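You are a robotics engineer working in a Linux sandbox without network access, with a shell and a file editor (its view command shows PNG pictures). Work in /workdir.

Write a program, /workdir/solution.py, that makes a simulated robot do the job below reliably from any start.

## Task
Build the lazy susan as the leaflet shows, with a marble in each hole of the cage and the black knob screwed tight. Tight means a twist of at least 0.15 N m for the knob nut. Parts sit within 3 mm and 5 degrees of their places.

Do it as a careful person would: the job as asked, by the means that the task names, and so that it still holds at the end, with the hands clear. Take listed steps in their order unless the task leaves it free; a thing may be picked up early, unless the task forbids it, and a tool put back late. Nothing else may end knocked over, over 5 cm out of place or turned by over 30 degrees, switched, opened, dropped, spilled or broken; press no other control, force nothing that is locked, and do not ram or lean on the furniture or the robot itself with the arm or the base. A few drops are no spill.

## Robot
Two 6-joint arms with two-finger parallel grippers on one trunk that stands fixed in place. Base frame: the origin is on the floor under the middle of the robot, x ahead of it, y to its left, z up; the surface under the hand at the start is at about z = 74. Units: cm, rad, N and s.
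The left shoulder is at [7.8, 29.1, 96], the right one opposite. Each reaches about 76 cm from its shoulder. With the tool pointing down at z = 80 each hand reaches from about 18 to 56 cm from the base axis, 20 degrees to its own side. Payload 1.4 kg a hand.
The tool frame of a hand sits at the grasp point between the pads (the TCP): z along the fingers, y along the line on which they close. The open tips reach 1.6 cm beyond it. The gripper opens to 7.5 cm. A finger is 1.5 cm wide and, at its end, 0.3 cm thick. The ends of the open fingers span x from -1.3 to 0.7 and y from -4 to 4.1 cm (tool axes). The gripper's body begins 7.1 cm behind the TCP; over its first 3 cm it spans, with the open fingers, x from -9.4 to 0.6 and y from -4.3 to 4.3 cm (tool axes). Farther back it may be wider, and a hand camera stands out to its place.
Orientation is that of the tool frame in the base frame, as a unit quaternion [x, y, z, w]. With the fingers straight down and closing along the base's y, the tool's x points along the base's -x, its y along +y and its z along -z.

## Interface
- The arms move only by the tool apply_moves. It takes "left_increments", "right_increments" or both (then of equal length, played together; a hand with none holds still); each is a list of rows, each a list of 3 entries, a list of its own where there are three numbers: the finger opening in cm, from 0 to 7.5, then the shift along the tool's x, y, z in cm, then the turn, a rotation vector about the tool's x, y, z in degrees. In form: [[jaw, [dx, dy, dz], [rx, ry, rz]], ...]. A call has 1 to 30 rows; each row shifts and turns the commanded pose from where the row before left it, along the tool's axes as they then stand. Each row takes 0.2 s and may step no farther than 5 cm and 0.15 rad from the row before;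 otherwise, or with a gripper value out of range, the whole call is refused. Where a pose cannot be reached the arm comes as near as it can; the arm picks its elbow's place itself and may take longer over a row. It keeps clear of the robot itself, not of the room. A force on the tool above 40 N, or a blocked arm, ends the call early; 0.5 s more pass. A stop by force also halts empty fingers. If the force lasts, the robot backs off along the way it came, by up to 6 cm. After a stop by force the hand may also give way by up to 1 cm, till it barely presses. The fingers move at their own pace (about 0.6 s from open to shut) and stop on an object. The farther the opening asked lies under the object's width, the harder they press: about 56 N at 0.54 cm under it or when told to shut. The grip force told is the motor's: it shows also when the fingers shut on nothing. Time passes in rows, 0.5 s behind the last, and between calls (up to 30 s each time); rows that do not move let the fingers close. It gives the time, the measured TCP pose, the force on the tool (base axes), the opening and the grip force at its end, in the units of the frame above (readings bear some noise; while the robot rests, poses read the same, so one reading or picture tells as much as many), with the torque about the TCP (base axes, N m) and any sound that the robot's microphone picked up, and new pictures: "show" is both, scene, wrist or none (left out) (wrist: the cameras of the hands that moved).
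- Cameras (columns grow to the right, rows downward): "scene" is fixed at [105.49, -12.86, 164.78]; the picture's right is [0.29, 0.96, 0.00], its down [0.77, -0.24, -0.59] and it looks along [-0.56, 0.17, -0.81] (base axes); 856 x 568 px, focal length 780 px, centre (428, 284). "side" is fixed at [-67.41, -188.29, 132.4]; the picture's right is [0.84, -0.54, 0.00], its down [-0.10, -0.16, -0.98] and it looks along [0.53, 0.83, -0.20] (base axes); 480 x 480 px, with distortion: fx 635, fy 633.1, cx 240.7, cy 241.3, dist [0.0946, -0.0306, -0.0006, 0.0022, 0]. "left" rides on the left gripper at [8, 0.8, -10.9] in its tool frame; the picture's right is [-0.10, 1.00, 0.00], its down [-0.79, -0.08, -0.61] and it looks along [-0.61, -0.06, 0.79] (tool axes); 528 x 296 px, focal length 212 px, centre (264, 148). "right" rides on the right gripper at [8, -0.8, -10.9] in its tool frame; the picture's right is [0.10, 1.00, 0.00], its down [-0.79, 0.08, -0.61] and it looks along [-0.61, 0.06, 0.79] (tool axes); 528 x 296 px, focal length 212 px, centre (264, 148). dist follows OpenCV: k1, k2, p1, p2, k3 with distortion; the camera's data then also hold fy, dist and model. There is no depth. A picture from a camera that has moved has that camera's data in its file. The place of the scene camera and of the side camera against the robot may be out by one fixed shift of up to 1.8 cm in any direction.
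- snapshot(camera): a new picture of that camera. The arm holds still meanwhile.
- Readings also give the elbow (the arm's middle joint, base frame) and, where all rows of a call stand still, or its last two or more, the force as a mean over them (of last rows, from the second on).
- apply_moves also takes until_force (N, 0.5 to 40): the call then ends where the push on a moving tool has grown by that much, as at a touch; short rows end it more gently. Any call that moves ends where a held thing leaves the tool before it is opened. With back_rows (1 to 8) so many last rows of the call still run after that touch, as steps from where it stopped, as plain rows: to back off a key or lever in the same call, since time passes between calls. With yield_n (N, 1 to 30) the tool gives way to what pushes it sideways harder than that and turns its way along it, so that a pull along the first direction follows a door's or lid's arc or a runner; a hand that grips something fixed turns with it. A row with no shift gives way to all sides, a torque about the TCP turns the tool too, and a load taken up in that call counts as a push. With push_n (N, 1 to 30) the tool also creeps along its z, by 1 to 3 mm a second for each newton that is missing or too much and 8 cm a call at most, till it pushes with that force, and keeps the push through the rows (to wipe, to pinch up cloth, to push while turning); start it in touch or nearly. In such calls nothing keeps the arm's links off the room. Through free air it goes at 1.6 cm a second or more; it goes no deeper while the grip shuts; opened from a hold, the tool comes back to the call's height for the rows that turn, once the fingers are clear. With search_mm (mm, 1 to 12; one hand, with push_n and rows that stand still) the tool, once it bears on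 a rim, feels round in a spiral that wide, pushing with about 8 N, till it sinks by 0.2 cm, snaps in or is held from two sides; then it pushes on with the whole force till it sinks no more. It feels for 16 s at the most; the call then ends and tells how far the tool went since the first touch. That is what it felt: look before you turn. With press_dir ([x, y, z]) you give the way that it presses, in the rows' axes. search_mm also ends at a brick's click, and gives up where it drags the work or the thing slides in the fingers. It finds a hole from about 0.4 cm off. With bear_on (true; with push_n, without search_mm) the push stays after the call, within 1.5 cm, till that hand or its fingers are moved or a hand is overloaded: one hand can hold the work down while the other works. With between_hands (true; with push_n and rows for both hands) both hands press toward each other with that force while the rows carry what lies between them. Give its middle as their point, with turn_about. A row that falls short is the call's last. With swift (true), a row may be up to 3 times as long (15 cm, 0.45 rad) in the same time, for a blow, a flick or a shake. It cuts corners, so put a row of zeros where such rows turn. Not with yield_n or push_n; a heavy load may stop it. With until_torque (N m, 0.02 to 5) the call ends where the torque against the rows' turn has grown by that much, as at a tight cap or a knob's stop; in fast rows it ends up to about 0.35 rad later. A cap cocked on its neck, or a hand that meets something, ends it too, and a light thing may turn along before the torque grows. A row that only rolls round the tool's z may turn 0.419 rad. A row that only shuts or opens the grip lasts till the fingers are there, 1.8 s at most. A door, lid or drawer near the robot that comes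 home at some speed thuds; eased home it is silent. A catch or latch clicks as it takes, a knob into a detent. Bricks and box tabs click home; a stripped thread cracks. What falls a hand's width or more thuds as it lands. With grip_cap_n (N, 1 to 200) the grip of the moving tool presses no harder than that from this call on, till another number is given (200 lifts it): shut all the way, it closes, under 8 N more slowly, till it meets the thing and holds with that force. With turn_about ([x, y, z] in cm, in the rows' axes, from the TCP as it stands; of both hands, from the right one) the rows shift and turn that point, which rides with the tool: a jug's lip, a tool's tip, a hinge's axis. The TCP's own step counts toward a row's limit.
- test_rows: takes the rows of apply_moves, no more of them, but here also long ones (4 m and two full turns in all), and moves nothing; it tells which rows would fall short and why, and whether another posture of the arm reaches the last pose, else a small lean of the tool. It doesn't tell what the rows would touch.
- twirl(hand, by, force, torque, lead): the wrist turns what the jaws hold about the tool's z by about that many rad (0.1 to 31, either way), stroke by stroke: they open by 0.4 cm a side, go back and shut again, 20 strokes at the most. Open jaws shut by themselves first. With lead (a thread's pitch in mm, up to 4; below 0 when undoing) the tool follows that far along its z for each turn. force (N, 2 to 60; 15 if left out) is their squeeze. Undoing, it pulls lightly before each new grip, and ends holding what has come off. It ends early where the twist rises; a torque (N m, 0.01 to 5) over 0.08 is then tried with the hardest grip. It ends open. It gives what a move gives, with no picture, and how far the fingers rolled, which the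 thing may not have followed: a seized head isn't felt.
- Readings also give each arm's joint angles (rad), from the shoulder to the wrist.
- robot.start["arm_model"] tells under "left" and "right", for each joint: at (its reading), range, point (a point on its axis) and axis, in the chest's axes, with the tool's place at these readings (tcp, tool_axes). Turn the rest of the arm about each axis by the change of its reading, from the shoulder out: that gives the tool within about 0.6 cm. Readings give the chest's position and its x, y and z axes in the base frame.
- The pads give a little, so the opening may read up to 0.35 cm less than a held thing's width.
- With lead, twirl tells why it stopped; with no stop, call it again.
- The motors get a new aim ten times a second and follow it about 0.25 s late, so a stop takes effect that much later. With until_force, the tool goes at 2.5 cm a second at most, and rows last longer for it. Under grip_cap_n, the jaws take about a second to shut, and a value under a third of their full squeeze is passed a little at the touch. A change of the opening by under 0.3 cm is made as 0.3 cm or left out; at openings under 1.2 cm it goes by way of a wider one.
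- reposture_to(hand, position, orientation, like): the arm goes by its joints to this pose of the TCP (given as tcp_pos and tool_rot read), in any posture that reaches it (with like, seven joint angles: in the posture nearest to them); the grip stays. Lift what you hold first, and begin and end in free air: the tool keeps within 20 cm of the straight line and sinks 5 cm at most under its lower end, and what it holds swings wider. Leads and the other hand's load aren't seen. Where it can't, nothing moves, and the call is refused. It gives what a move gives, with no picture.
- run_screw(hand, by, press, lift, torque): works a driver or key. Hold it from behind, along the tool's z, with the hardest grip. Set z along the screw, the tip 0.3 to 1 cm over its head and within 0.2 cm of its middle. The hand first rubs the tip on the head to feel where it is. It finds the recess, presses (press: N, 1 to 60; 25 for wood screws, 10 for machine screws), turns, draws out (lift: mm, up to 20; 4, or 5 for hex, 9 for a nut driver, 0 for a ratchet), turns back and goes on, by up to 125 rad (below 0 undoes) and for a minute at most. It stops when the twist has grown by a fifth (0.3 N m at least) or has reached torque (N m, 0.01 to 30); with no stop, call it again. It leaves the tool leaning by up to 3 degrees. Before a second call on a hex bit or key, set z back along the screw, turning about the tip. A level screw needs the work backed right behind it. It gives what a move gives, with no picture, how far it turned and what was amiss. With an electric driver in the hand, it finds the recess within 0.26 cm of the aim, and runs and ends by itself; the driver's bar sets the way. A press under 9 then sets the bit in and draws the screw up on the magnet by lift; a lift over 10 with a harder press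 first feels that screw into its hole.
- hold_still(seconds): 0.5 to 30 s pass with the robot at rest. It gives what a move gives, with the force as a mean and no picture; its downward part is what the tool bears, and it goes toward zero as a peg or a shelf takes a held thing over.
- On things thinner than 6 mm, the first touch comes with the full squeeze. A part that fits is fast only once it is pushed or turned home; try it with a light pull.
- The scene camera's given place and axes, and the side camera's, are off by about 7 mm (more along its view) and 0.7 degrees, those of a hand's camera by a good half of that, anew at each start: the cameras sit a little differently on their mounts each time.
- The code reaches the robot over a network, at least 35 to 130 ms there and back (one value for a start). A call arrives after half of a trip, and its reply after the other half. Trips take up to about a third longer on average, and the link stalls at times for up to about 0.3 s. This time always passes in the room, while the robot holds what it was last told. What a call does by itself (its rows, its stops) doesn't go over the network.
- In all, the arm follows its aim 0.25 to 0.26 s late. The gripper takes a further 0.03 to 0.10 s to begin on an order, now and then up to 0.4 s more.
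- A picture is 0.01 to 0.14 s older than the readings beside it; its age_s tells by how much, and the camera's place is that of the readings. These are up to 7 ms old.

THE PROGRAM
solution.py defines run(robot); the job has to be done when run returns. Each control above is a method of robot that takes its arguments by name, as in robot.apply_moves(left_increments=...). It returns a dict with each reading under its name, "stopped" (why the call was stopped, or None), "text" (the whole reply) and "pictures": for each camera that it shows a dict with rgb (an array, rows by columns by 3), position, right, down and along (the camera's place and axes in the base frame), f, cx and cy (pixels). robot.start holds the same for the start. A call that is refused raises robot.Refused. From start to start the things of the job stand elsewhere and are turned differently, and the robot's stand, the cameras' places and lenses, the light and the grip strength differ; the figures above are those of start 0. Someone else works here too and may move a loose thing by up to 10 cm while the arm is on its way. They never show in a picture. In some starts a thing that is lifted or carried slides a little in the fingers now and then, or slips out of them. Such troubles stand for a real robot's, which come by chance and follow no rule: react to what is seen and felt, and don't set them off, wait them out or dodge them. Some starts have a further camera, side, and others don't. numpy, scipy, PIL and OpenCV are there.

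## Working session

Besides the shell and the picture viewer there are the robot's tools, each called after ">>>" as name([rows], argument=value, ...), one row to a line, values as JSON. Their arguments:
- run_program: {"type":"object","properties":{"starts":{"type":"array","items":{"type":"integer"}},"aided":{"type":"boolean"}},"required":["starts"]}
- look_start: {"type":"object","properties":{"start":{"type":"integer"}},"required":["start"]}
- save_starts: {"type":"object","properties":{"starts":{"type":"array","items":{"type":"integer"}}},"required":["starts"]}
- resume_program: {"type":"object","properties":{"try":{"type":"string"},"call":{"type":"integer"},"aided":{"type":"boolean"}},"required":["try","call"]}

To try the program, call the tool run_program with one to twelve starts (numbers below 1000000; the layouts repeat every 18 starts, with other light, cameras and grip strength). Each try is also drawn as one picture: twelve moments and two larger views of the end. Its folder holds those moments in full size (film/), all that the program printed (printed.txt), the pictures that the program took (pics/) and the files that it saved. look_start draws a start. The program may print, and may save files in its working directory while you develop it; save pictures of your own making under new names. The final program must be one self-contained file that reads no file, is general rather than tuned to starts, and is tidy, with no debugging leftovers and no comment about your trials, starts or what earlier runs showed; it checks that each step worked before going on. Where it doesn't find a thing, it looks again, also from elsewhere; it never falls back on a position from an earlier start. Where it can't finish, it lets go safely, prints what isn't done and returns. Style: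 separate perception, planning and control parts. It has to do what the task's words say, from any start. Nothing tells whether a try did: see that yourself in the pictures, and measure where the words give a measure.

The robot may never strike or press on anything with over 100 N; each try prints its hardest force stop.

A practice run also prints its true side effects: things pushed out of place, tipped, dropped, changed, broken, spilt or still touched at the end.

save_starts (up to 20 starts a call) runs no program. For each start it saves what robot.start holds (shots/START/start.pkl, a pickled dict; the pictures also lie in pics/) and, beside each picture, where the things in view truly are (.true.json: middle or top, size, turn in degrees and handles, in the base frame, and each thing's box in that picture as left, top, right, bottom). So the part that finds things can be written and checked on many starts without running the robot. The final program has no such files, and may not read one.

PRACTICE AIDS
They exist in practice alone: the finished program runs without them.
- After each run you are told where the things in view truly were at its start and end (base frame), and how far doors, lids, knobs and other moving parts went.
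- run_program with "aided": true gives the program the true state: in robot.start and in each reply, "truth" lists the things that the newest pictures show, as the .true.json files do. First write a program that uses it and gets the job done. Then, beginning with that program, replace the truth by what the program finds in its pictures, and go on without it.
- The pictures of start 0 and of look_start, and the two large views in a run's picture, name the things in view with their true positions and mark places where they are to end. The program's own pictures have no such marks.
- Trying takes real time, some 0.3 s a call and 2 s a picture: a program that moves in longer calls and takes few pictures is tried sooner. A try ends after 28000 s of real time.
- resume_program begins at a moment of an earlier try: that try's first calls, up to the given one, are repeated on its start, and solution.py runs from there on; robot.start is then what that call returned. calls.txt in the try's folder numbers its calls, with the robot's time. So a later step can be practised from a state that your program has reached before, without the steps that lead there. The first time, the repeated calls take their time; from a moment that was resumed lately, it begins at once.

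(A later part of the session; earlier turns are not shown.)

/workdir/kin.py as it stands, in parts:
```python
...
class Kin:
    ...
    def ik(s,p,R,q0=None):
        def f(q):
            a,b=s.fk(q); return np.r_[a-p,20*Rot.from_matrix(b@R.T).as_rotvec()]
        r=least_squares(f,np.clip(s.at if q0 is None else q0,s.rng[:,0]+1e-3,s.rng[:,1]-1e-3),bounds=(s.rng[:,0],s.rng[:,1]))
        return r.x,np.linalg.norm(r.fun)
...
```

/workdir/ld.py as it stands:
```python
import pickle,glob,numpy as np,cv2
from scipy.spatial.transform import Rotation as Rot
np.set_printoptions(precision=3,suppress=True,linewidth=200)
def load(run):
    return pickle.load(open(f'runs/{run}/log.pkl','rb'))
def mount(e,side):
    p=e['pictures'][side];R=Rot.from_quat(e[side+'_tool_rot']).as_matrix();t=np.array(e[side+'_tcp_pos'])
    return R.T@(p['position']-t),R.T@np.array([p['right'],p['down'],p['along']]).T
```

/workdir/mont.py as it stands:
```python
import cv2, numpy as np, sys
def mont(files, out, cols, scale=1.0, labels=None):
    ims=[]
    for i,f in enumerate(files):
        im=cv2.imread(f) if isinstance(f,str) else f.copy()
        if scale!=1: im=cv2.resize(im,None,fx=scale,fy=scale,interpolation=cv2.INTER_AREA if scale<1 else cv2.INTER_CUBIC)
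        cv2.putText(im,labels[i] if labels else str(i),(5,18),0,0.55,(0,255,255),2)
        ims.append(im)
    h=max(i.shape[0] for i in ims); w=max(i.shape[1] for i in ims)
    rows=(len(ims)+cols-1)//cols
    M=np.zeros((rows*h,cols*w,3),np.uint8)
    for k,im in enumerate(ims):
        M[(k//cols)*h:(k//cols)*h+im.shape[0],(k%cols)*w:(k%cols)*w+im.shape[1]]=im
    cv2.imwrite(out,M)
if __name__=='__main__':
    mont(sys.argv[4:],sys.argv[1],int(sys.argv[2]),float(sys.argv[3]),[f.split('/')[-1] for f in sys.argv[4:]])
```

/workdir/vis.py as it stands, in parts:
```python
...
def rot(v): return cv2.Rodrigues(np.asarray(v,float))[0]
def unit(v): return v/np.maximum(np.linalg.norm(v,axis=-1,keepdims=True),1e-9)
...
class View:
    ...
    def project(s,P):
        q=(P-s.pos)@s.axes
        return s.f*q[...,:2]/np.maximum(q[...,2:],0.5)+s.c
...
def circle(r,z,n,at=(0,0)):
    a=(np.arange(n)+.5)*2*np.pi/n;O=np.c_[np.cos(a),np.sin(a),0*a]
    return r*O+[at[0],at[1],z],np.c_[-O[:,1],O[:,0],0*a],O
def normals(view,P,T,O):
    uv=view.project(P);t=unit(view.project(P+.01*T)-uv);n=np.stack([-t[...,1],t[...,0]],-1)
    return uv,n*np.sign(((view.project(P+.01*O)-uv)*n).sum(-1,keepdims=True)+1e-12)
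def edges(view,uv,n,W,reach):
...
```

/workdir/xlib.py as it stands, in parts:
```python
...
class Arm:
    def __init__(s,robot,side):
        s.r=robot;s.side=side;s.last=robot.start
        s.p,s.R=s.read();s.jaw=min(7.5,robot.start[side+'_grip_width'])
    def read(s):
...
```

View /workdir/runs/004_start0/film.png

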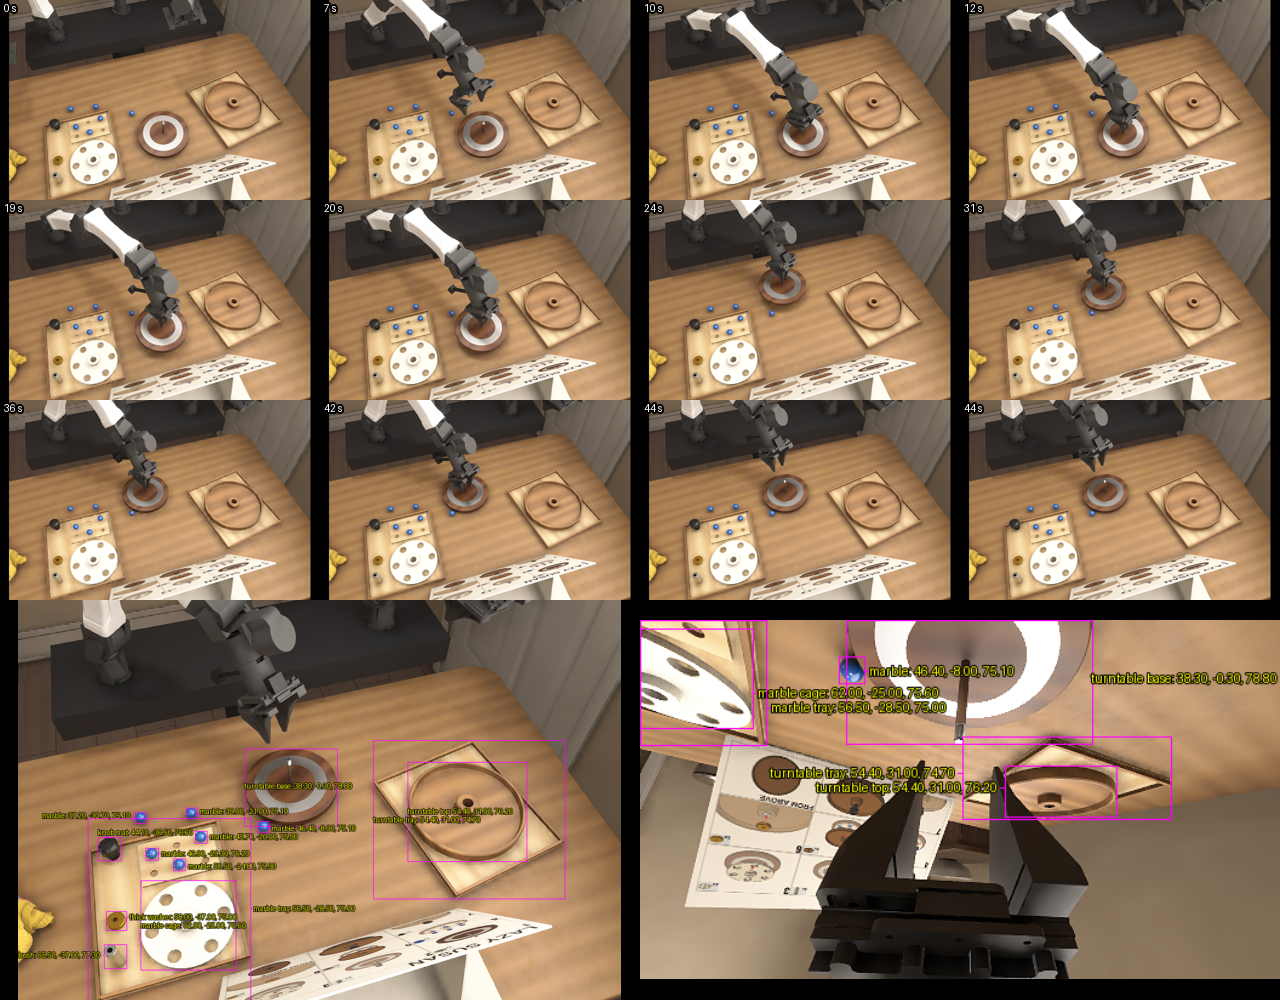

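```bash
cd /workdir
cat > jt.py <<'E'
from ld import *
from kin import Kin
from vis import rot
import sys
def chain(K,q):
    R=np.eye(3);t=np.zeros(3);A=[];P=[]
    for a,p,d in zip(K.ax,K.pt,q-K.at):
        A.append(R@a);P.append(R@p+t);r=rot(a*d);t=t+R@(p-r@p);R=R@r
    return np.array(A),np.array(P),R@K.tcp+t,R@K.R
def table(run,side,start):
    L=load(run);d=pickle.load(open(f'shots/{start}/start.pkl','rb'));K=Kin(d['arm_model'][side],np.array([0,0,96.]));prev=None;out=[]
    for e in L:
        if e.get('side')!=side: continue
        q=np.array(e[side+'_joint angles'])[[0,1,3,4,5,6]];qc,_=K.ik(e['cp'],e['cR'],q)
        A,P,tcp,R=chain(K,q);tau=np.array([a@(np.cross(tcp-p,e[side+'_ft_force'])/100+e[side+'_torque']) for a,p in zip(A,P)])
        if prev is not None: out.append((e['tag'],np.degrees(qc-prev[0]),np.degrees(q-prev[1]),np.degrees(qc-q),tau))
        prev=(qc,q)
    return out
if __name__=='__main__':
    np.set_printoptions(formatter={'float':lambda x:f'{x:5.2f}'})
    for r in table('002_start0','right',0)[2:30]+table('002_start0','left',0)[-6:]+table('004_start0','right',0)[1:12]: print(r[0][:5].ljust(5),'dc',r[1],'lag',r[3],'tau',r[4])
    for run,s in (('003_start0',0),('003_start10',10)):
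      for side in ('left','right'):
        T=[r for r in table(run,side,s) if r[0]=='pic'];dc=np.array([r[1] for r in T]);lag=np.array([r[3] for r in T]);tau=np.array([r[4] for r in T])
        print(run,side)
        for sg in (1,-1):
            print(sg,'lag',np.array([np.median(lag[dc[:,j]*sg>2,j]) for j in range(6)]),'sd',np.array([np.std(lag[dc[:,j]*sg>2,j]) for j in range(6)]),'tau',np.array([np.median(tau[dc[:,j]*sg>2,j]) for j in range(6)]))
E
python3 jt.py
```

```text
pic   dc [36.90 20.24 -25.69  5.29 -0.38 36.45] lag [-0.01  0.65 -0.62  0.86  0.27  1.09] tau [-0.13  0.52  1.81  1.34  0.10 -0.09]
still dc [-0.00 -0.00  0.00 -0.00 -0.00 -0.00] lag [-0.01  0.60 -0.51  0.46  0.27  0.57] tau [ 0.03  0.97  2.24  1.47 -0.04 -0.05]
still dc [ 0.00  0.00  0.00  0.00  0.00  0.00] lag [-0.01  0.60 -0.51  0.46  0.27  0.57] tau [-0.08  0.92  2.01  1.24  0.04 -0.10]
small dc [-0.02  0.48 -0.70  0.22 -0.00 -0.02] lag [-0.02  0.68 -0.63  0.44  0.27  0.56] tau [ 0.11  0.96  2.43  1.67 -0.03 -0.07]
small dc [-0.02  0.48 -0.71  0.22 -0.00 -0.02] lag [-0.04  0.36 -0.42  0.38  0.27  0.43] tau [ 0.11  0.47  1.91  1.51 -0.05 -0.05]
small dc [-0.02  0.49 -0.71  0.23 -0.00 -0.02] lag [ 0.01  0.45 -0.62  0.43  0.27  0.41] tau [-0.04  0.78  2.31  1.73  0.01 -0.08]
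small dc [-0.01  0.49 -0.72  0.23 -0.00 -0.01] lag [-0.07  0.25 -0.48  0.67  0.27  0.40] tau [ 0.14  0.60  2.07  1.62 -0.06 -0.02]
small dc [-0.01  0.49 -0.73  0.24 -0.00 -0.01] lag [-0.02  0.34 -0.47  0.56  0.27  0.38] tau [-0.11  0.71  2.04  1.50  0.05 -0.06]
small dc [ 0.01 -0.49  0.73 -0.24  0.00  0.01] lag [-0.01 -0.10 -0.14  0.32  0.27  0.40] tau [ 0.09 -0.43 -1.18 -0.90 -0.10 -0.01]
small dc [ 0.01 -0.49  0.72 -0.23  0.00  0.01] lag [ 0.01 -0.47  0.24  0.09  0.27  0.41] tau [ 0.14 -0.61 -2.06 -1.65 -0.11 -0.01]
small dc [ 0.02 -0.49  0.71 -0.23  0.00  0.02] lag [-0.04 -0.39  0.09 -0.14  0.27  0.43] tau [ 0.16 -0.44 -2.13 -1.82 -0.11 -0.02]
small dc [ 0.02 -0.48  0.71 -0.22  0.00  0.02] lag [-0.02 -0.47  0.28 -0.36  0.27  0.44] tau [-0.40 -0.29 -1.95 -1.74  0.13 -0.07]
small dc [ 0.02 -0.48  0.70 -0.22  0.00  0.02] lag [-0.01 -0.61  0.35 -0.46  0.27  0.46] tau [-0.21 -0.68 -2.08 -1.53  0.06 -0.05]
small dc [ 0.30  0.03 -0.04  0.01  0.00  0.30] lag [ 0.06 -0.52  0.31 -0.45  0.27  0.58] tau [-0.09 -0.39 -1.53 -1.18  0.03 -0.07]
small dc [ 0.30  0.03 -0.04  0.01  0.00  0.30] lag [ 0.07 -0.50  0.27 -0.44  0.27  0.60] tau [-0.22  0.28 -0.22 -0.39  0.11 -0.09]
small dc [ 0.30  0.03 -0.05  0.01  0.00  0.30] lag [ 0.08 -0.46  0.23 -0.42  0.27  0.55] tau [-0.25 -0.08 -0.77 -0.70  0.11 -0.10]
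small dc [ 0.30  0.03 -0.05  0.02  0.00  0.30] lag [ 0.04 -0.43  0.18 -0.41  0.27  0.67] tau [-0.34  0.13 -0.16 -0.26  0.13 -0.08]
small dc [ 0.30  0.04 -0.05  0.02  0.00  0.30] lag [ 0.05 -0.39  0.13 -0.39  0.27  0.57] tau [-0.14  0.56  0.42 -0.01  0.11 -0.09]
small dc [-0.00  0.01 -0.46  0.46 -0.00 -0.00] lag [ 0.16 -0.39 -0.34  0.07  0.27  0.57] tau [-0.42  0.37 -0.19 -0.47  0.21 -0.09]
small dc [-0.00  0.01 -0.47  0.46  0.00 -0.00] lag [ 0.05 -0.38 -0.29  0.41  0.27  0.57] tau [-0.15  0.99  0.63 -0.18  0.08 -0.08]
small dc [ 0.00  0.01 -0.47  0.46 -0.00  0.00] lag [ 0.16 -0.37 -0.36  0.47  0.27  0.57] tau [-0.43  0.67  0.30 -0.26  0.21 -0.12]
small dc [ 0.00  0.02 -0.48  0.46 -0.00  0.00] lag [ 0.16 -0.24 -0.44  0.47  0.27  0.57] tau [-0.11  0.89  0.35 -0.38  0.02 -0.07]
small dc [-0.00  0.02 -0.49  0.46  0.00 -0.00] lag [ 0.16 -0.21 -0.12  0.42  0.27  0.57] tau [ 0.28  0.79  1.09  0.43 -0.16 -0.01]
small dc [ 0.00 -0.02  0.49 -0.46  0.00  0.00] lag [ 0.05 -0.24  0.25 -0.16  0.27  0.57] tau [-0.54 -0.66 -1.76 -1.27  0.19 -0.06]
small dc [-0.00 -0.02  0.48 -0.46 -0.00 -0.00] lag [ 0.16 -0.25  0.04 -0.50  0.27  0.57] tau [-0.50 -0.45 -1.75 -1.37  0.17 -0.08]
small dc [-0.00 -0.01  0.47 -0.46 -0.00 -0.00] lag [ 0.05 -0.15  0.11 -0.56  0.27  0.45] tau [-0.32 -0.37 -1.88 -1.54  0.14 -0.08]
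small dc [ 0.00 -0.01  0.47 -0.46  0.00  0.00] lag [-0.07 -0.27  0.29 -0.62  0.27  0.45] tau [-0.14 -0.39 -1.32 -0.98  0.04 -0.08]
small dc [-0.00 -0.01  0.46 -0.46  0.00 -0.00] lag [-0.07 -0.17  0.13 -0.50  0.27  0.45] tau [-0.37 -0.48 -1.76 -1.37  0.16 -0.09]
away  dc [-1.39 -12.20  0.40 36.80  0.31 -1.59] lag [ 0.03  0.12 -0.84  1.87  0.14 -0.83] tau [ 0.28 -0.27 -1.79 -1.94 -0.13  0.11]
jaw   dc [ 0.00  0.00 -0.00  0.00 -0.00  0.00] lag [ 0.03  0.30 -1.07  0.96  0.14 -0.31] tau [ 0.23 -0.52 -2.49 -2.57 -0.08  0.07]
jaw   dc [ 0.00 -0.00  0.00 -0.00  0.00  0.00] lag [-0.03  0.41 -1.13  0.96  0.14 -0.31] tau [ 0.03 -1.32 -2.77 -2.34 -0.03  0.05]
jaw   dc [ 0.00 -0.00  0.00 -0.00  0.00  0.00] lag [ 0.03  0.41 -0.33  0.27  0.14 -0.20] tau [ 0.13  1.02  2.21  1.87 -0.01  0.08]
jaw   dc [-0.00  0.00 -0.00  0.00 -0.00 -0.00] lag [ 0.03  0.30 -0.15  0.04  0.14 -0.20] tau [-0.16  1.25  2.61  2.19  0.06  0.05]
jaw   dc [ 0.00  0.00 -0.00  0.00 -0.00  0.00] lag [ 0.03  0.53 -1.36  0.33  0.14 -0.20] tau [ 0.24 -1.36 -2.84 -2.34 -0.08  0.07]
at    dc [-0.00 -0.69 15.04 -14.35 -0.00 -0.00] lag [-0.00  0.36 -0.32 -0.41  0.02 -0.18] tau [-0.13 -1.57 -1.12 -0.48 -0.04  0.05]
shut  dc [ 0.00  0.00 -0.00  0.00  0.00  0.00] lag [-0.12  0.36 -0.44 -0.35 -0.09 -0.18] tau [ 0.03 -2.97 -2.76 -1.72 -0.24  0.10]
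lift  dc [-0.00 -0.24 -0.66  0.90 -0.00  0.00] lag [-0.12 -0.11 -0.41 -0.25  0.02 -0.18] tau [-0.12  4.20  4.56  3.28 -0.03  0.07]
lift  dc [ 0.00 -0.21 -0.72  0.93  0.00 -0.00] lag [-0.00 -0.32 -0.22 -0.98  0.02 -0.18] tau [-0.22  4.23  4.44  3.16 -0.03 -0.02]
lift  dc [-0.00 -0.31 -1.67  1.98 -0.00 -0.00] lag [-0.00 -0.51 -0.80 -0.95  0.02 -0.18] tau [ 0.26  4.52  3.75  2.12 -0.12  0.02]
lift  dc [ 0.00  0.42 -7.65  7.23  0.00  0.00] lag [-0.00 -0.09 -2.32 -0.08 -0.09 -0.18] tau [-0.00  4.91  2.98  0.90 -0.02  0.04]
held  dc [-0.00  0.00 -0.00  0.00 -0.00 -0.00] lag [-0.00  0.02 -2.32 -0.08 -0.09 -0.18] tau [ 0.32  4.74  2.77  0.71 -0.14  0.05]
carri dc [14.36 -44.97 79.48 -33.61  7.76 12.13] lag [ 0.15 -0.95 -0.08 -2.12  0.79  0.54] tau [-0.06  1.51 -0.79 -1.11 -0.10  0.02]
low   dc [ 0.00  4.86  3.33 -8.19 -0.00 -0.00] lag [ 0.03 -0.10 -0.29 -2.12  0.39  0.26] tau [-0.25  0.65  0.48  0.23  0.04 -0.06]
down  dc [ 0.00  0.27  0.13 -0.40  0.00  0.00] lag [ 0.03  0.18 -0.39 -2.29  0.39  0.26] tau [-0.11 -0.31  0.16  0.18 -0.20  0.00]
down  dc [-0.00  0.27  0.13 -0.40 -0.00 -0.00] lag [ 0.03  0.05 -0.27 -2.12  0.27  0.26] tau [-0.55 -0.75  0.85  0.89 -0.16 -0.06]
003_start0 left
1 lag [ 0.08  0.08  0.04  0.36  0.47  0.74] sd [ 0.16  0.25  0.27  0.34  0.23  0.27] tau [-0.10  0.56 -1.85  1.26 -0.06 -0.04]
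-1 lag [-0.12 -0.34 -0.08 -0.33 -0.49 -0.59] sd [ 0.09  0.31  0.42  0.56  0.14  0.15] tau [ 0.22 -0.37  2.05 -1.25 -0.10  0.16]
003_start0 right
1 lag [ 0.10  0.39 -0.08  0.79  0.47  0.68] sd [ 0.13  0.28  0.34  0.38  0.19  0.13] tau [-0.12  1.37 -0.83  2.23 -0.03 -0.12]
-1 lag [ 0.09 -0.22 -0.41 -0.34 -0.45 -0.44] sd [ 0.09  0.30  0.53  0.68  0.17  0.16] tau [ 0.21  0.09  2.85 -0.03 -0.01  0.15]
003_start10 left
1 lag [-0.01  0.68 -0.56  0.97  0.42  0.46] sd [ 0.11  0.38  0.35  0.27  0.13  0.32] tau [-0.05  0.70 -1.07  1.64 -0.03 -0.04]
-1 lag [-0.03  0.11 -0.82  0.09 -0.36 -0.65] sd [ 0.13  0.35  0.54  0.47  0.13  0.13] tau [ 0.06 -0.06  2.35 -0.87  0.00  0.05]
003_start10 right
1 lag [ 0.06  0.25  0.29  0.44  0.46  0.53] sd [ 0.12  0.24  0.39  0.27  0.16  0.16] tau [-0.12  0.79 -0.62  1.61  0.02 -0.21]
-1 lag [-0.01 -0.35 -0.03 -0.50 -0.40 -0.48] sd [ 0.13  0.34  0.51  0.54  0.22  0.18] tau [-0.01 -0.11  2.15 -0.55  0.02  0.17]
```

```bash
cd /workdir
cat > fb.py <<'E'
from ld import *
from vis import *
from scipy.optimize import least_squares
from mont import mont
# vertices (x, dy, z); segments (a,b,outward)
V0=np.array([[-4.5,0,-4.5],[-1.0,0,0.9],[-0.35,0,1.6],[0.45,0,1.6],[0.45,.3,1.6],[0.6,.6,0.],[0.7,1.0,-1.8],[0.8,1.9,-4.0]])
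SEG=[(0,1,(-1,0,.6),14),(1,2,(-1,0,.8),3),(3,4,(0,0,1),3),(4,5,(0,1,0),8),(5,6,(0,1,0),8),(6,7,(0,1,0),10)]
def pts(V,jaw):
    P=[];T=[];O=[]
    for sg in (-1,1):
        W=V*[1,sg,1]+[0,sg*jaw/2,0]
        for a,b,o,n in SEG:
            t=(np.arange(n)+.5)/n;P.append(W[a]+t[:,None]*(W[b]-W[a]));T.append(np.tile(unit(W[b]-W[a]),(n,1)));O.append(np.tile(np.array(o)*[1,sg,1],(n,1)))
    return np.concatenate(P),np.concatenate(T),np.concatenate(O)
G=[]
def add(es,side,name):
    vs=[]
    for e in es:
        v=View(e['pictures'][side]);v.raw=e['pictures'][side]['rgb'];v.pos0,v.axes0=mount(e,side);v.jaw=e[side+'_grip_width'];vs.append(v)
    G.append(dict(vs=vs,x=np.zeros(6),side=side,name=name))
for s in range(18):
    e=pickle.load(open(f'shots/{s}/start.pkl','rb'))
    for side in ('left','right'): add([e],side,s)
for run in ('003_start0','003_start10'):
    L=load(run)
    for side in ('left','right'): add([e for e in L if e['tag']=='jaw' and e['side']==side],side,run)
def setp(v,x): v.pos=v.pos0+x[:3];v.axes=rot(x[3:])@v.axes0
V=V0.copy()
for g in G:
    v=g['vs'][-1];setp(v,g['x']);P,T,O=pts(V,v.jaw);uv,n=normals(v,P,T,O)
    gr=cv2.GaussianBlur(np.log(v.rgb.mean(2)+15),(0,0),1.5);gx=cv2.Sobel(gr,-1,1,0);gy=cv2.Sobel(gr,-1,0,1)
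    sh=np.mgrid[-1:1.01:.1,-1:1.01:.1,-1:1.01:.1].reshape(3,-1).T
    q=v.project(P[None]-sh[:,None]).astype('f4')
    sc=np.clip(cv2.remap(gx,q[...,0],q[...,1],1)*n[:,0]+cv2.remap(gy,q[...,0],q[...,1],1)*n[:,1],-1,1.2).mean(1)
    g['x'][:3]=sh[sc.argmax()]
def obs(reach):
    for g in G:
        for v in g['vs']:
            setp(v,g['x']);P,T,O=pts(V,v.jaw);uv,n=normals(v,P,T,O);off,st=edges(v,uv,n,np.tile(BRIGHTER,(len(P),1)),reach)
            v.n=n;v.tg=uv+off[:,None]*n;v.w=st/(st+20)
def res(g,x,V):
    out=[]
    for v in g['vs']:
        setp(v,x);out.append(((v.project(pts(V,v.jaw)[0])-v.tg)*v.n).sum(1)*v.w)
    return np.concatenate(out)
free=np.ones((8,3),bool);free[:4,1]=False
for it,reach in enumerate((5,4,3,3,2,2,2,2)):
    obs(reach);nv=free.sum();N=nv+6*len(G);H=np.zeros((N,N));b=np.zeros(N)
    for k,g in enumerate(G):
        r=res(g,g['x'],V);J=[]
        for i in np.argwhere(free):
            W=V.copy();W[tuple(i)]+=1e-3;J.append((res(g,g['x'],W)-r)/1e-3)
        for d in np.eye(6): J.append((res(g,g['x']+1e-4*d,V)-r)/1e-4)
        J=np.array(J).T;w=1/(1+(r/(.15*reach))**2)/.5**2/len(g['vs'])**.5;ix=np.r_[:nv,nv+6*k:nv+6*k+6]
        H[np.ix_(ix,ix)]+=J.T@(w[:,None]*J);b[ix]+=J.T@(w*r);g['r']=r
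    pr=np.r_[[1/.15**2]*nv,np.tile([1/.25**2]*3+[1/.005**2]*3,len(G))];cur=np.r_[(V-V0)[free],np.concatenate([g['x'] for g in G])]
    st=-np.linalg.solve(H+np.diag(pr),b+pr*cur);V[free]+=st[:nv]
    for k,g in enumerate(G): g['x']+=st[nv+6*k:nv+6*k+6]
    print(np.median(abs(np.concatenate([g['r'] for g in G]))))
print(V.round(2).tolist())
for side in ('left','right'):
    X=np.array([g['x'] for g in G if g['side']==side]);print(side,X.mean(0),X.std(0))
for g in G:
    if g['name'] in (0,10) or len(g['vs'])>1: print(g['name'],g['side'],g['x'][:3],np.degrees(g['x'][3:]),np.median(abs(g['r'])))
print([round(float(np.median(abs(g['r']))),2) for g in G])
ims=[]
for g,i in ((G[4],0),(G[27],0),(G[36],3),(G[39],0)):
    v=g['vs'][i];setp(v,g['x']);im=cv2.resize(v.raw[100:200,160:370,::-1],None,fx=4,fy=4,interpolation=cv2.INTER_CUBIC)
    for p in v.project(pts(V,v.jaw)[0]): cv2.circle(im,tuple(np.int32((p+.5-[160,100])*4)),1,(0,255,0),-1)
    ims.append(im)
mont(ims,'v/a.png',2)
E
python3 fb.py
```

```text
0.5942826463486044
0.1748534054198829
0.11694085719759306
0.10550552950028666
0.10010687146729896
0.09767862144110356
0.09569974736252256
0.09645365669589268
[[-4.61, 0.0, -4.43], [-1.18, 0.0, 0.7], [-0.27, 0.0, 1.52], [0.46, 0.0, 1.58], [0.65, 0.24, 1.44], [0.66, 0.5, -0.04], [0.69, 0.72, -1.35], [0.71, 1.83, -4.03]]
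left [ 0.016 -0.028 -0.132 -0.001 -0.     0.001] [0.324 0.185 0.344 0.003 0.002 0.002]
right [-0.008  0.004  0.134  0.     0.    -0.   ] [0.272 0.245 0.373 0.004 0.002 0.003]
0 left [-0.357 -0.148  0.057] [ 0.173 -0.045 -0.131] 0.0674991667635367
0 right [-0.058  0.005 -0.347] [-0.103  0.128 -0.01 ] 0.0938206590728791
10 left [ 0.069  0.033 -0.027] [-0.103 -0.095  0.125] 0.10695253235675847
10 right [-0.009 -0.001  0.321] [-0.099  0.035  0.045] 0.05221139784022462
003_start0 left [-0.382 -0.183  0.055] [ 0.044  0.095 -0.258] 0.1395954747823526
003_start0 right [-0.088  0.04  -0.382] [0.038 0.103 0.12 ] 0.19297112383038895
003_start10 left [0.045 0.071 0.028] [-0.144 -0.059  0.259] 0.16266797911926179
003_start10 right [-0.073  0.054  0.329] [0.026 0.063 0.289] 0.15703267540741567
[0.07, 0.09, 0.06, 0.06, 0.08, 0.09, 0.06, 0.07, 0.06, 0.1, 0.12, 0.09, 0.07, 0.07, 0.08, 0.06, 0.07, 0.06, 0.07, 0.08, 0.11, 0.05, 0.07, 0.09, 0.06, 0.05, 0.07, 0.09, 0.06, 0.08, 0.08, 0.04, 0.07, 0.1, 0.06, 0.08, 0.14, 0.19, 0.16, 0.16]
```

View /workdir/v/a.png

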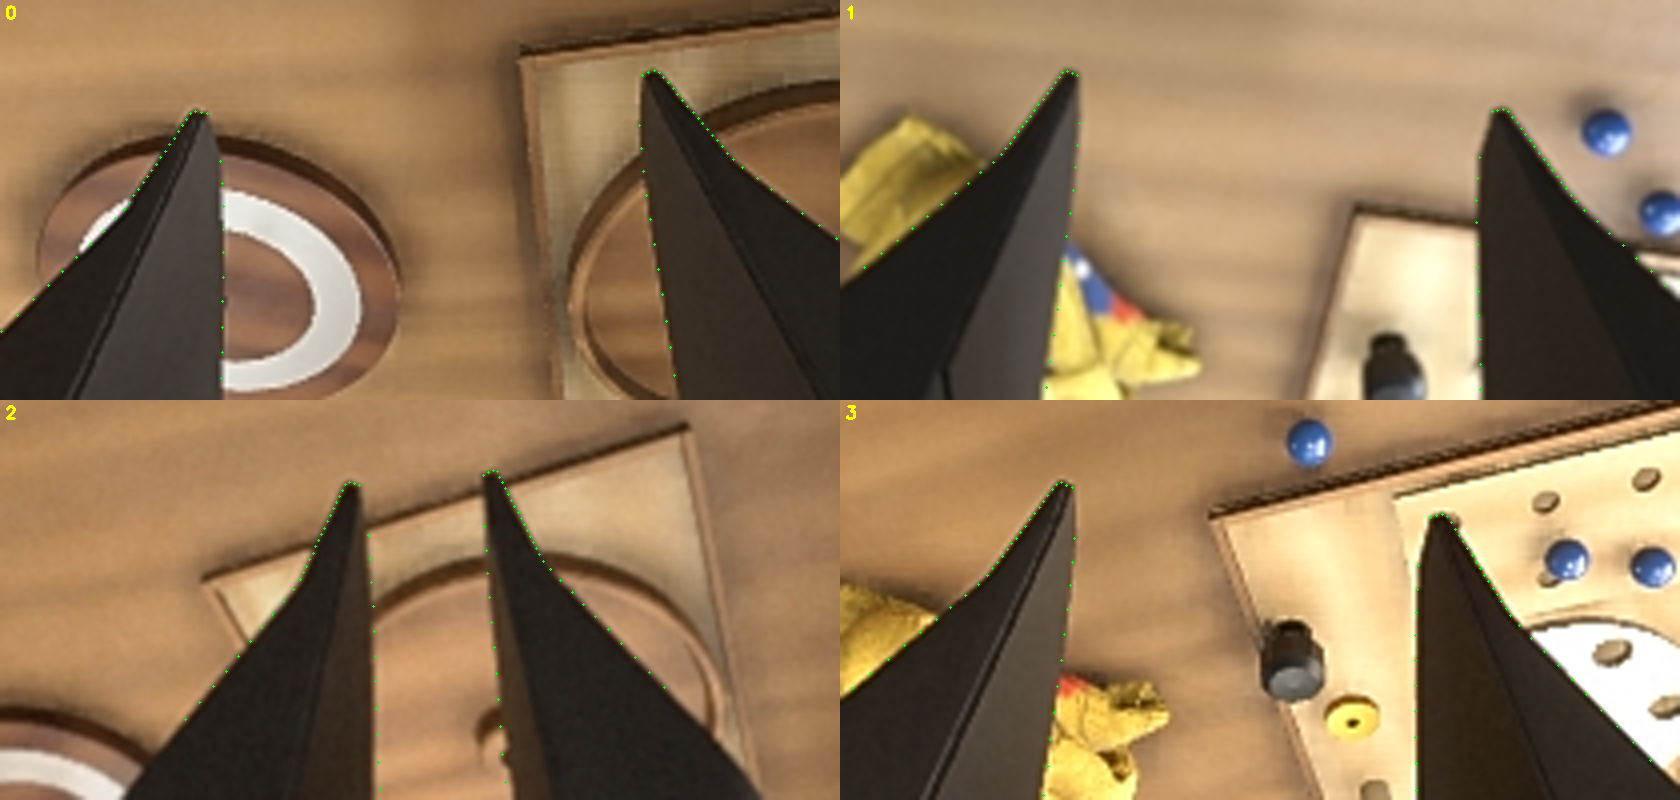

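```bash
cd /workdir; mkdir -p src
cat > src/a_geometry.py <<'E'
"""Builds the lazy susan: base, bush, cage, six marbles, top, washer, knob nut.

Lengths are in cm and angles in rad. A pose is a 4 x 4 matrix in the base frame.
The sections are: geometry, part models, arm model, perception, planning, control, the job.
"""
from collections import namedtuple

import cv2
import numpy as np
from scipy.spatial.transform import Rotation

# ---------------------------------------------------------------- geometry

DEG = np.pi / 180
UP = np.array([0.0, 0.0, 1.0])


def unit(v):
    return v / np.maximum(np.linalg.norm(v, axis=-1, keepdims=True), 1e-9)


def rotation(vector):
    return cv2.Rodrigues(np.asarray(vector, float))[0]


def rotation_vector(matrix):
    return Rotation.from_matrix(matrix).as_rotvec()


def make_pose(place=(0, 0, 0), axes=None):
    pose = np.eye(4)
    pose[:3, 3] = place
    if axes is not None:
        pose[:3, :3] = axes
    return pose


def upright(place, yaw=0.0):
    return make_pose(place, rotation(yaw * UP))


def inverse(pose):
    return make_pose(-pose[:3, :3].T @ pose[:3, 3], pose[:3, :3].T)


def apply(pose, points):
    return np.asarray(points, float) @ pose[:3, :3].T + pose[:3, 3]


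def moved(pose, shift, turn=(0, 0, 0)):
    """The pose shifted, and turned about its own origin, along the base's axes."""
    return make_pose(pose[:3, 3] + shift, rotation(turn) @ pose[:3, :3])


def raised(pose, height):
    return moved(pose, height * UP)


def difference(a, b):
    """The shift and turn that take pose b to pose a."""
    return np.r_[a[:3, 3] - b[:3, 3], rotation_vector(a[:3, :3] @ b[:3, :3].T)]


def lever(offset):
    """Maps a small shift and turn about a point to the same motion about a point `offset` away."""
    matrix = np.eye(6)
    matrix[:3, 3:] = np.cross(np.eye(3), offset).T
    return matrix


def spread(across, up, lean, spin):
    """Covariance of a pose from its standard deviations."""
    return np.diag(np.square([across, across, up, lean, lean, spin]))


def lean_of(pose):
    """The angle between a pose's z axis and the vertical."""
    return np.arccos(np.clip(pose[2, 2], -1, 1))


def levelled(pose):
    """The pose turned the shortest way so that its z axis is vertical."""
    return moved(pose, 0, unit(np.cross(pose[:3, 2], UP)) * lean_of(pose))


def tool_axes(yaw, tilt):
    """Fingers down and closing level; they point `tilt` forward along the heading `yaw`."""
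    return rotation(yaw * UP) @ rotation([0, -tilt, 0]) @ np.diag([-1.0, 1.0, -1.0])


def heading(vector):
    return np.arctan2(vector[1], vector[0])


def apart(a, b):
    """Level distance between two points."""
    return np.hypot(a[0] - b[0], a[1] - b[1])


E
cat > src/c_arm.py <<'E'
# ---------------------------------------------------------------- arm model

JOINTS = [0, 1, 3, 4, 5, 6]


class ArmModel:
    """One arm's kinematics as its motors tell them, and the learnt errors of those readings."""

    # Joint offsets, give under the arm's weight, camera shift and turn, the foot's shift and turn.
    ERROR_SIGMA = np.r_[np.array([0.5, 1, 1, 3, 3, 3]) * DEG, np.array([0.15, 0.2, 0.5, 1]) * DEG,
                        [0.1] * 3, [0.3 * DEG] * 3, 0.2, 0.2, 0.4, 0.4 * DEG, 0.7 * DEG, 0.2 * DEG]
    LINK_MASSES = np.array([1.4, 1.0, 0.5, 0.9])

    def __init__(self, start, side):
        model = start["arm_model"][side]
        chest = make_pose(start["chest position"], np.array(start["chest axes"]).T)
        self.home = np.array(model["at"])[JOINTS]
        self.limits = np.array(model["range"])[JOINTS]
        self.points = apply(chest, np.array(model["point"])[JOINTS])
        self.axes = unit(np.array(model["axis"])[JOINTS] @ chest[:3, :3].T)
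        axes = Rotation.from_matrix(np.array(model["tool_axes"]).T).as_matrix()
        self.tool = chest @ make_pose(model["tcp"], axes)
        self.foot = self.points[0]
        self.errors = np.zeros(len(self.ERROR_SIGMA))
        self.covariance = np.diag(self.ERROR_SIGMA ** 2)
        self.given_mount = np.eye(4)
        self.mount = np.eye(4)

    def chain(self, joints):
        """The tool's pose, and each joint's axis and a point on it."""
        turn, shift, axes, points = np.eye(3), np.zeros(3), [], []
        for axis, point, angle in zip(self.axes, self.points, joints - self.home):
            axes.append(turn @ axis)
            points.append(turn @ point + shift)
            turn = turn @ rotation(axis * angle)
            shift = points[-1] - turn @ point
        return make_pose(shift, turn) @ self.tool, np.array(axes), np.array(points)

    @staticmethod
    def jacobian(place, axes, points):
        return np.r_[np.cross(axes, place - points).T, axes.T]

    def solve(self, pose, guess=None):
        """Joint angles for a pose as read, or None where it is out of reach."""
        if guess is None:
            guess = self.home.copy()
            guess[1:] = 0.4, 1.5, 1.0, 1.57, 0
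            swing = heading(pose[:3, 3] - self.foot) - heading(self.points[3] - self.foot)
            guess[0] += swing * self.axes[0, 2]
        joints, weight = guess.copy(), np.array([1, 1, 1, 20, 20, 20])
        for _ in range(30):
            tool, axes, points = self.chain(joints)
            miss = weight * difference(pose, tool)
            if np.linalg.norm(miss) < 2e-3:
                return joints
            slope = weight[:, None] * self.jacobian(tool[:3, 3], axes, points)
            step = np.linalg.solve(slope.T @ slope + 0.05 * np.eye(6), slope.T @ miss)
            joints = np.clip(joints + step / max(1, 2 * abs(step).max()), *self.limits.T)
        return None

    def weight_moments(self, joints):
        """Roughly the moments (N m) that the arm's weight puts on its joints."""
        tool, axes, points = self.chain(joints)
        centres = [points[1:3].mean(0), points[2:4].mean(0), points[4], points[5] + 4 * tool[:3, 2]]
        moments = np.zeros(6)
        for joint, first in zip((1, 2, 3, 4), (0, 1, 2, 3)):
            arm = self.LINK_MASSES[first:] @ (centres[first:] - points[joint])
            moments[joint] = axes[joint] @ np.cross(arm, -0.098 * UP)
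        return moments

    def correct(self, joints, tool):
        """The camera's true pose for a tool pose as read, and its derivatives by the errors."""
        e, moments = self.errors, self.weight_moments(joints)
        bent, axes, points = self.chain(joints + e[:6] + np.r_[0, e[6:10], 0] * moments)
        foot = moved(make_pose(self.foot), e[16:19], e[19:22]) @ make_pose(-self.foot)
        flange = foot @ bent @ inverse(self.chain(joints)[0]) @ tool
        camera = flange @ moved(self.mount, e[10:13], e[13:16])
        by_joint = self.jacobian(camera[:3, 3], axes, points)
        slope = np.c_[by_joint, (by_joint * moments)[:, 1:5], np.kron(np.eye(2), flange[:3, :3]),
                      lever(camera[:3, 3] - self.foot)]
        return camera, slope

    def true_tool(self, joints, tool):
        return self.correct(joints, tool)[0] @ inverse(self.mount)

    def as_read(self, pose, guess=None):
        """The reading and the joint angles at which the fingers truly have this pose."""
        tool, joints = pose, guess
        if joints is None:
            joints = self.solve(moved(pose, 6 * unit(self.foot - pose[:3, 3])))
        for _ in range(3):
            if joints is None:
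                break
            read = self.chain(joints)[0]
            tool = read @ inverse(self.true_tool(joints, read)) @ pose
            joints = self.solve(tool, joints)
        return tool, joints


E
python3 - <<'E'
from ld import *
L=load('003_start0')
for side in ('right','left'):
  for e in [e for e in L if e['tag'] in('pic','jaw') and e['side']==side][::5]:
    c,A=mount(e,side);print(side,c,Rot.from_matrix(A).as_rotvec(degrees=True),e[side+'_grip_width'],e[side+'_joint angles'])
E
```

```text
right [  7.994  -0.704 -11.06 ] [-30.575 -27.905  81.184] 7.5 [-0.073, 0.71, 0.0, 1.22, 0.972, 1.531, -0.187]
right [  7.977  -0.677 -11.031] [-30.551 -27.924  81.085] 7.5 [-0.052, 0.644, 0.0, 1.159, 1.079, 1.396, -0.607]
right [  8.06   -0.691 -11.062] [-30.599 -27.812  81.186] 7.5 [0.19, 0.885, 0.0, 0.955, 1.061, 1.698, 0.503]
right [  8.031  -0.723 -11.053] [-30.611 -27.801  81.07 ] 7.5 [0.353, 0.7, 0.0, 1.21, 1.007, 1.702, 0.503]
right [  7.92   -0.669 -11.032] [-30.403 -27.882  81.131] 7.5 [0.243, 0.654, 0.0, 1.405, 0.665, 1.339, -0.487]
right [  7.947  -0.671 -11.074] [-30.488 -27.87   81.123] 7.5 [0.639, 0.442, 0.0, 1.749, 0.511, 1.979, 0.719]
right [  7.944  -0.682 -11.072] [-30.465 -27.88   81.096] 7.5 [0.606, 0.634, 0.0, 1.401, 0.724, 1.613, 0.101]
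right [  7.988  -0.656 -11.019] [-30.453 -27.952  81.114] 7.5 [0.405, 0.593, 0.0, 1.475, 0.674, 1.536, -0.075]
right [  8.069  -0.703 -11.046] [-30.583 -27.798  81.194] 1.2 [-0.415, 0.054, 0.0, 1.696, 1.386, 1.566, -0.063]
left [  8.114   0.741 -10.913] [-28.579 -31.414  91.822] 7.5 [0.513, 0.646, 0.0, 1.141, 1.0, 1.541, -0.077]
left [  8.08    0.774 -10.9  ] [-28.499 -31.435  91.885] 7.5 [0.74, 0.846, 0.0, 0.848, 1.208, 1.592, 0.106]
left [  8.105   0.85  -10.904] [-28.519 -31.537  91.773] 7.5 [0.511, 0.572, 0.0, 1.51, 0.749, 1.768, 0.557]
left [  8.064   0.758 -10.892] [-28.386 -31.344  91.847] 7.5 [0.564, 0.565, 0.0, 1.368, 0.956, 1.415, -0.572]
left [  8.118   0.813 -10.931] [-28.433 -31.572  91.817] 7.5 [-0.284, 0.141, 0.0, 2.168, 0.283, 1.454, -0.187]
left [  8.1     0.754 -10.97 ] [-28.485 -31.36   91.768] 7.5 [-0.497, 0.393, 0.0, 1.778, 0.564, 1.11, -0.813]
left [  8.049   0.827 -10.863] [-28.442 -31.501  91.796] 6.0 [-0.002, -0.03, 0.0, 1.778, 1.391, 1.562, -0.014]
left [  8.079   0.804 -10.885] [-28.465 -31.532  91.871] 7.5 [0.002, -0.031, 0.0, 1.78, 1.391, 1.566, -0.01]
```

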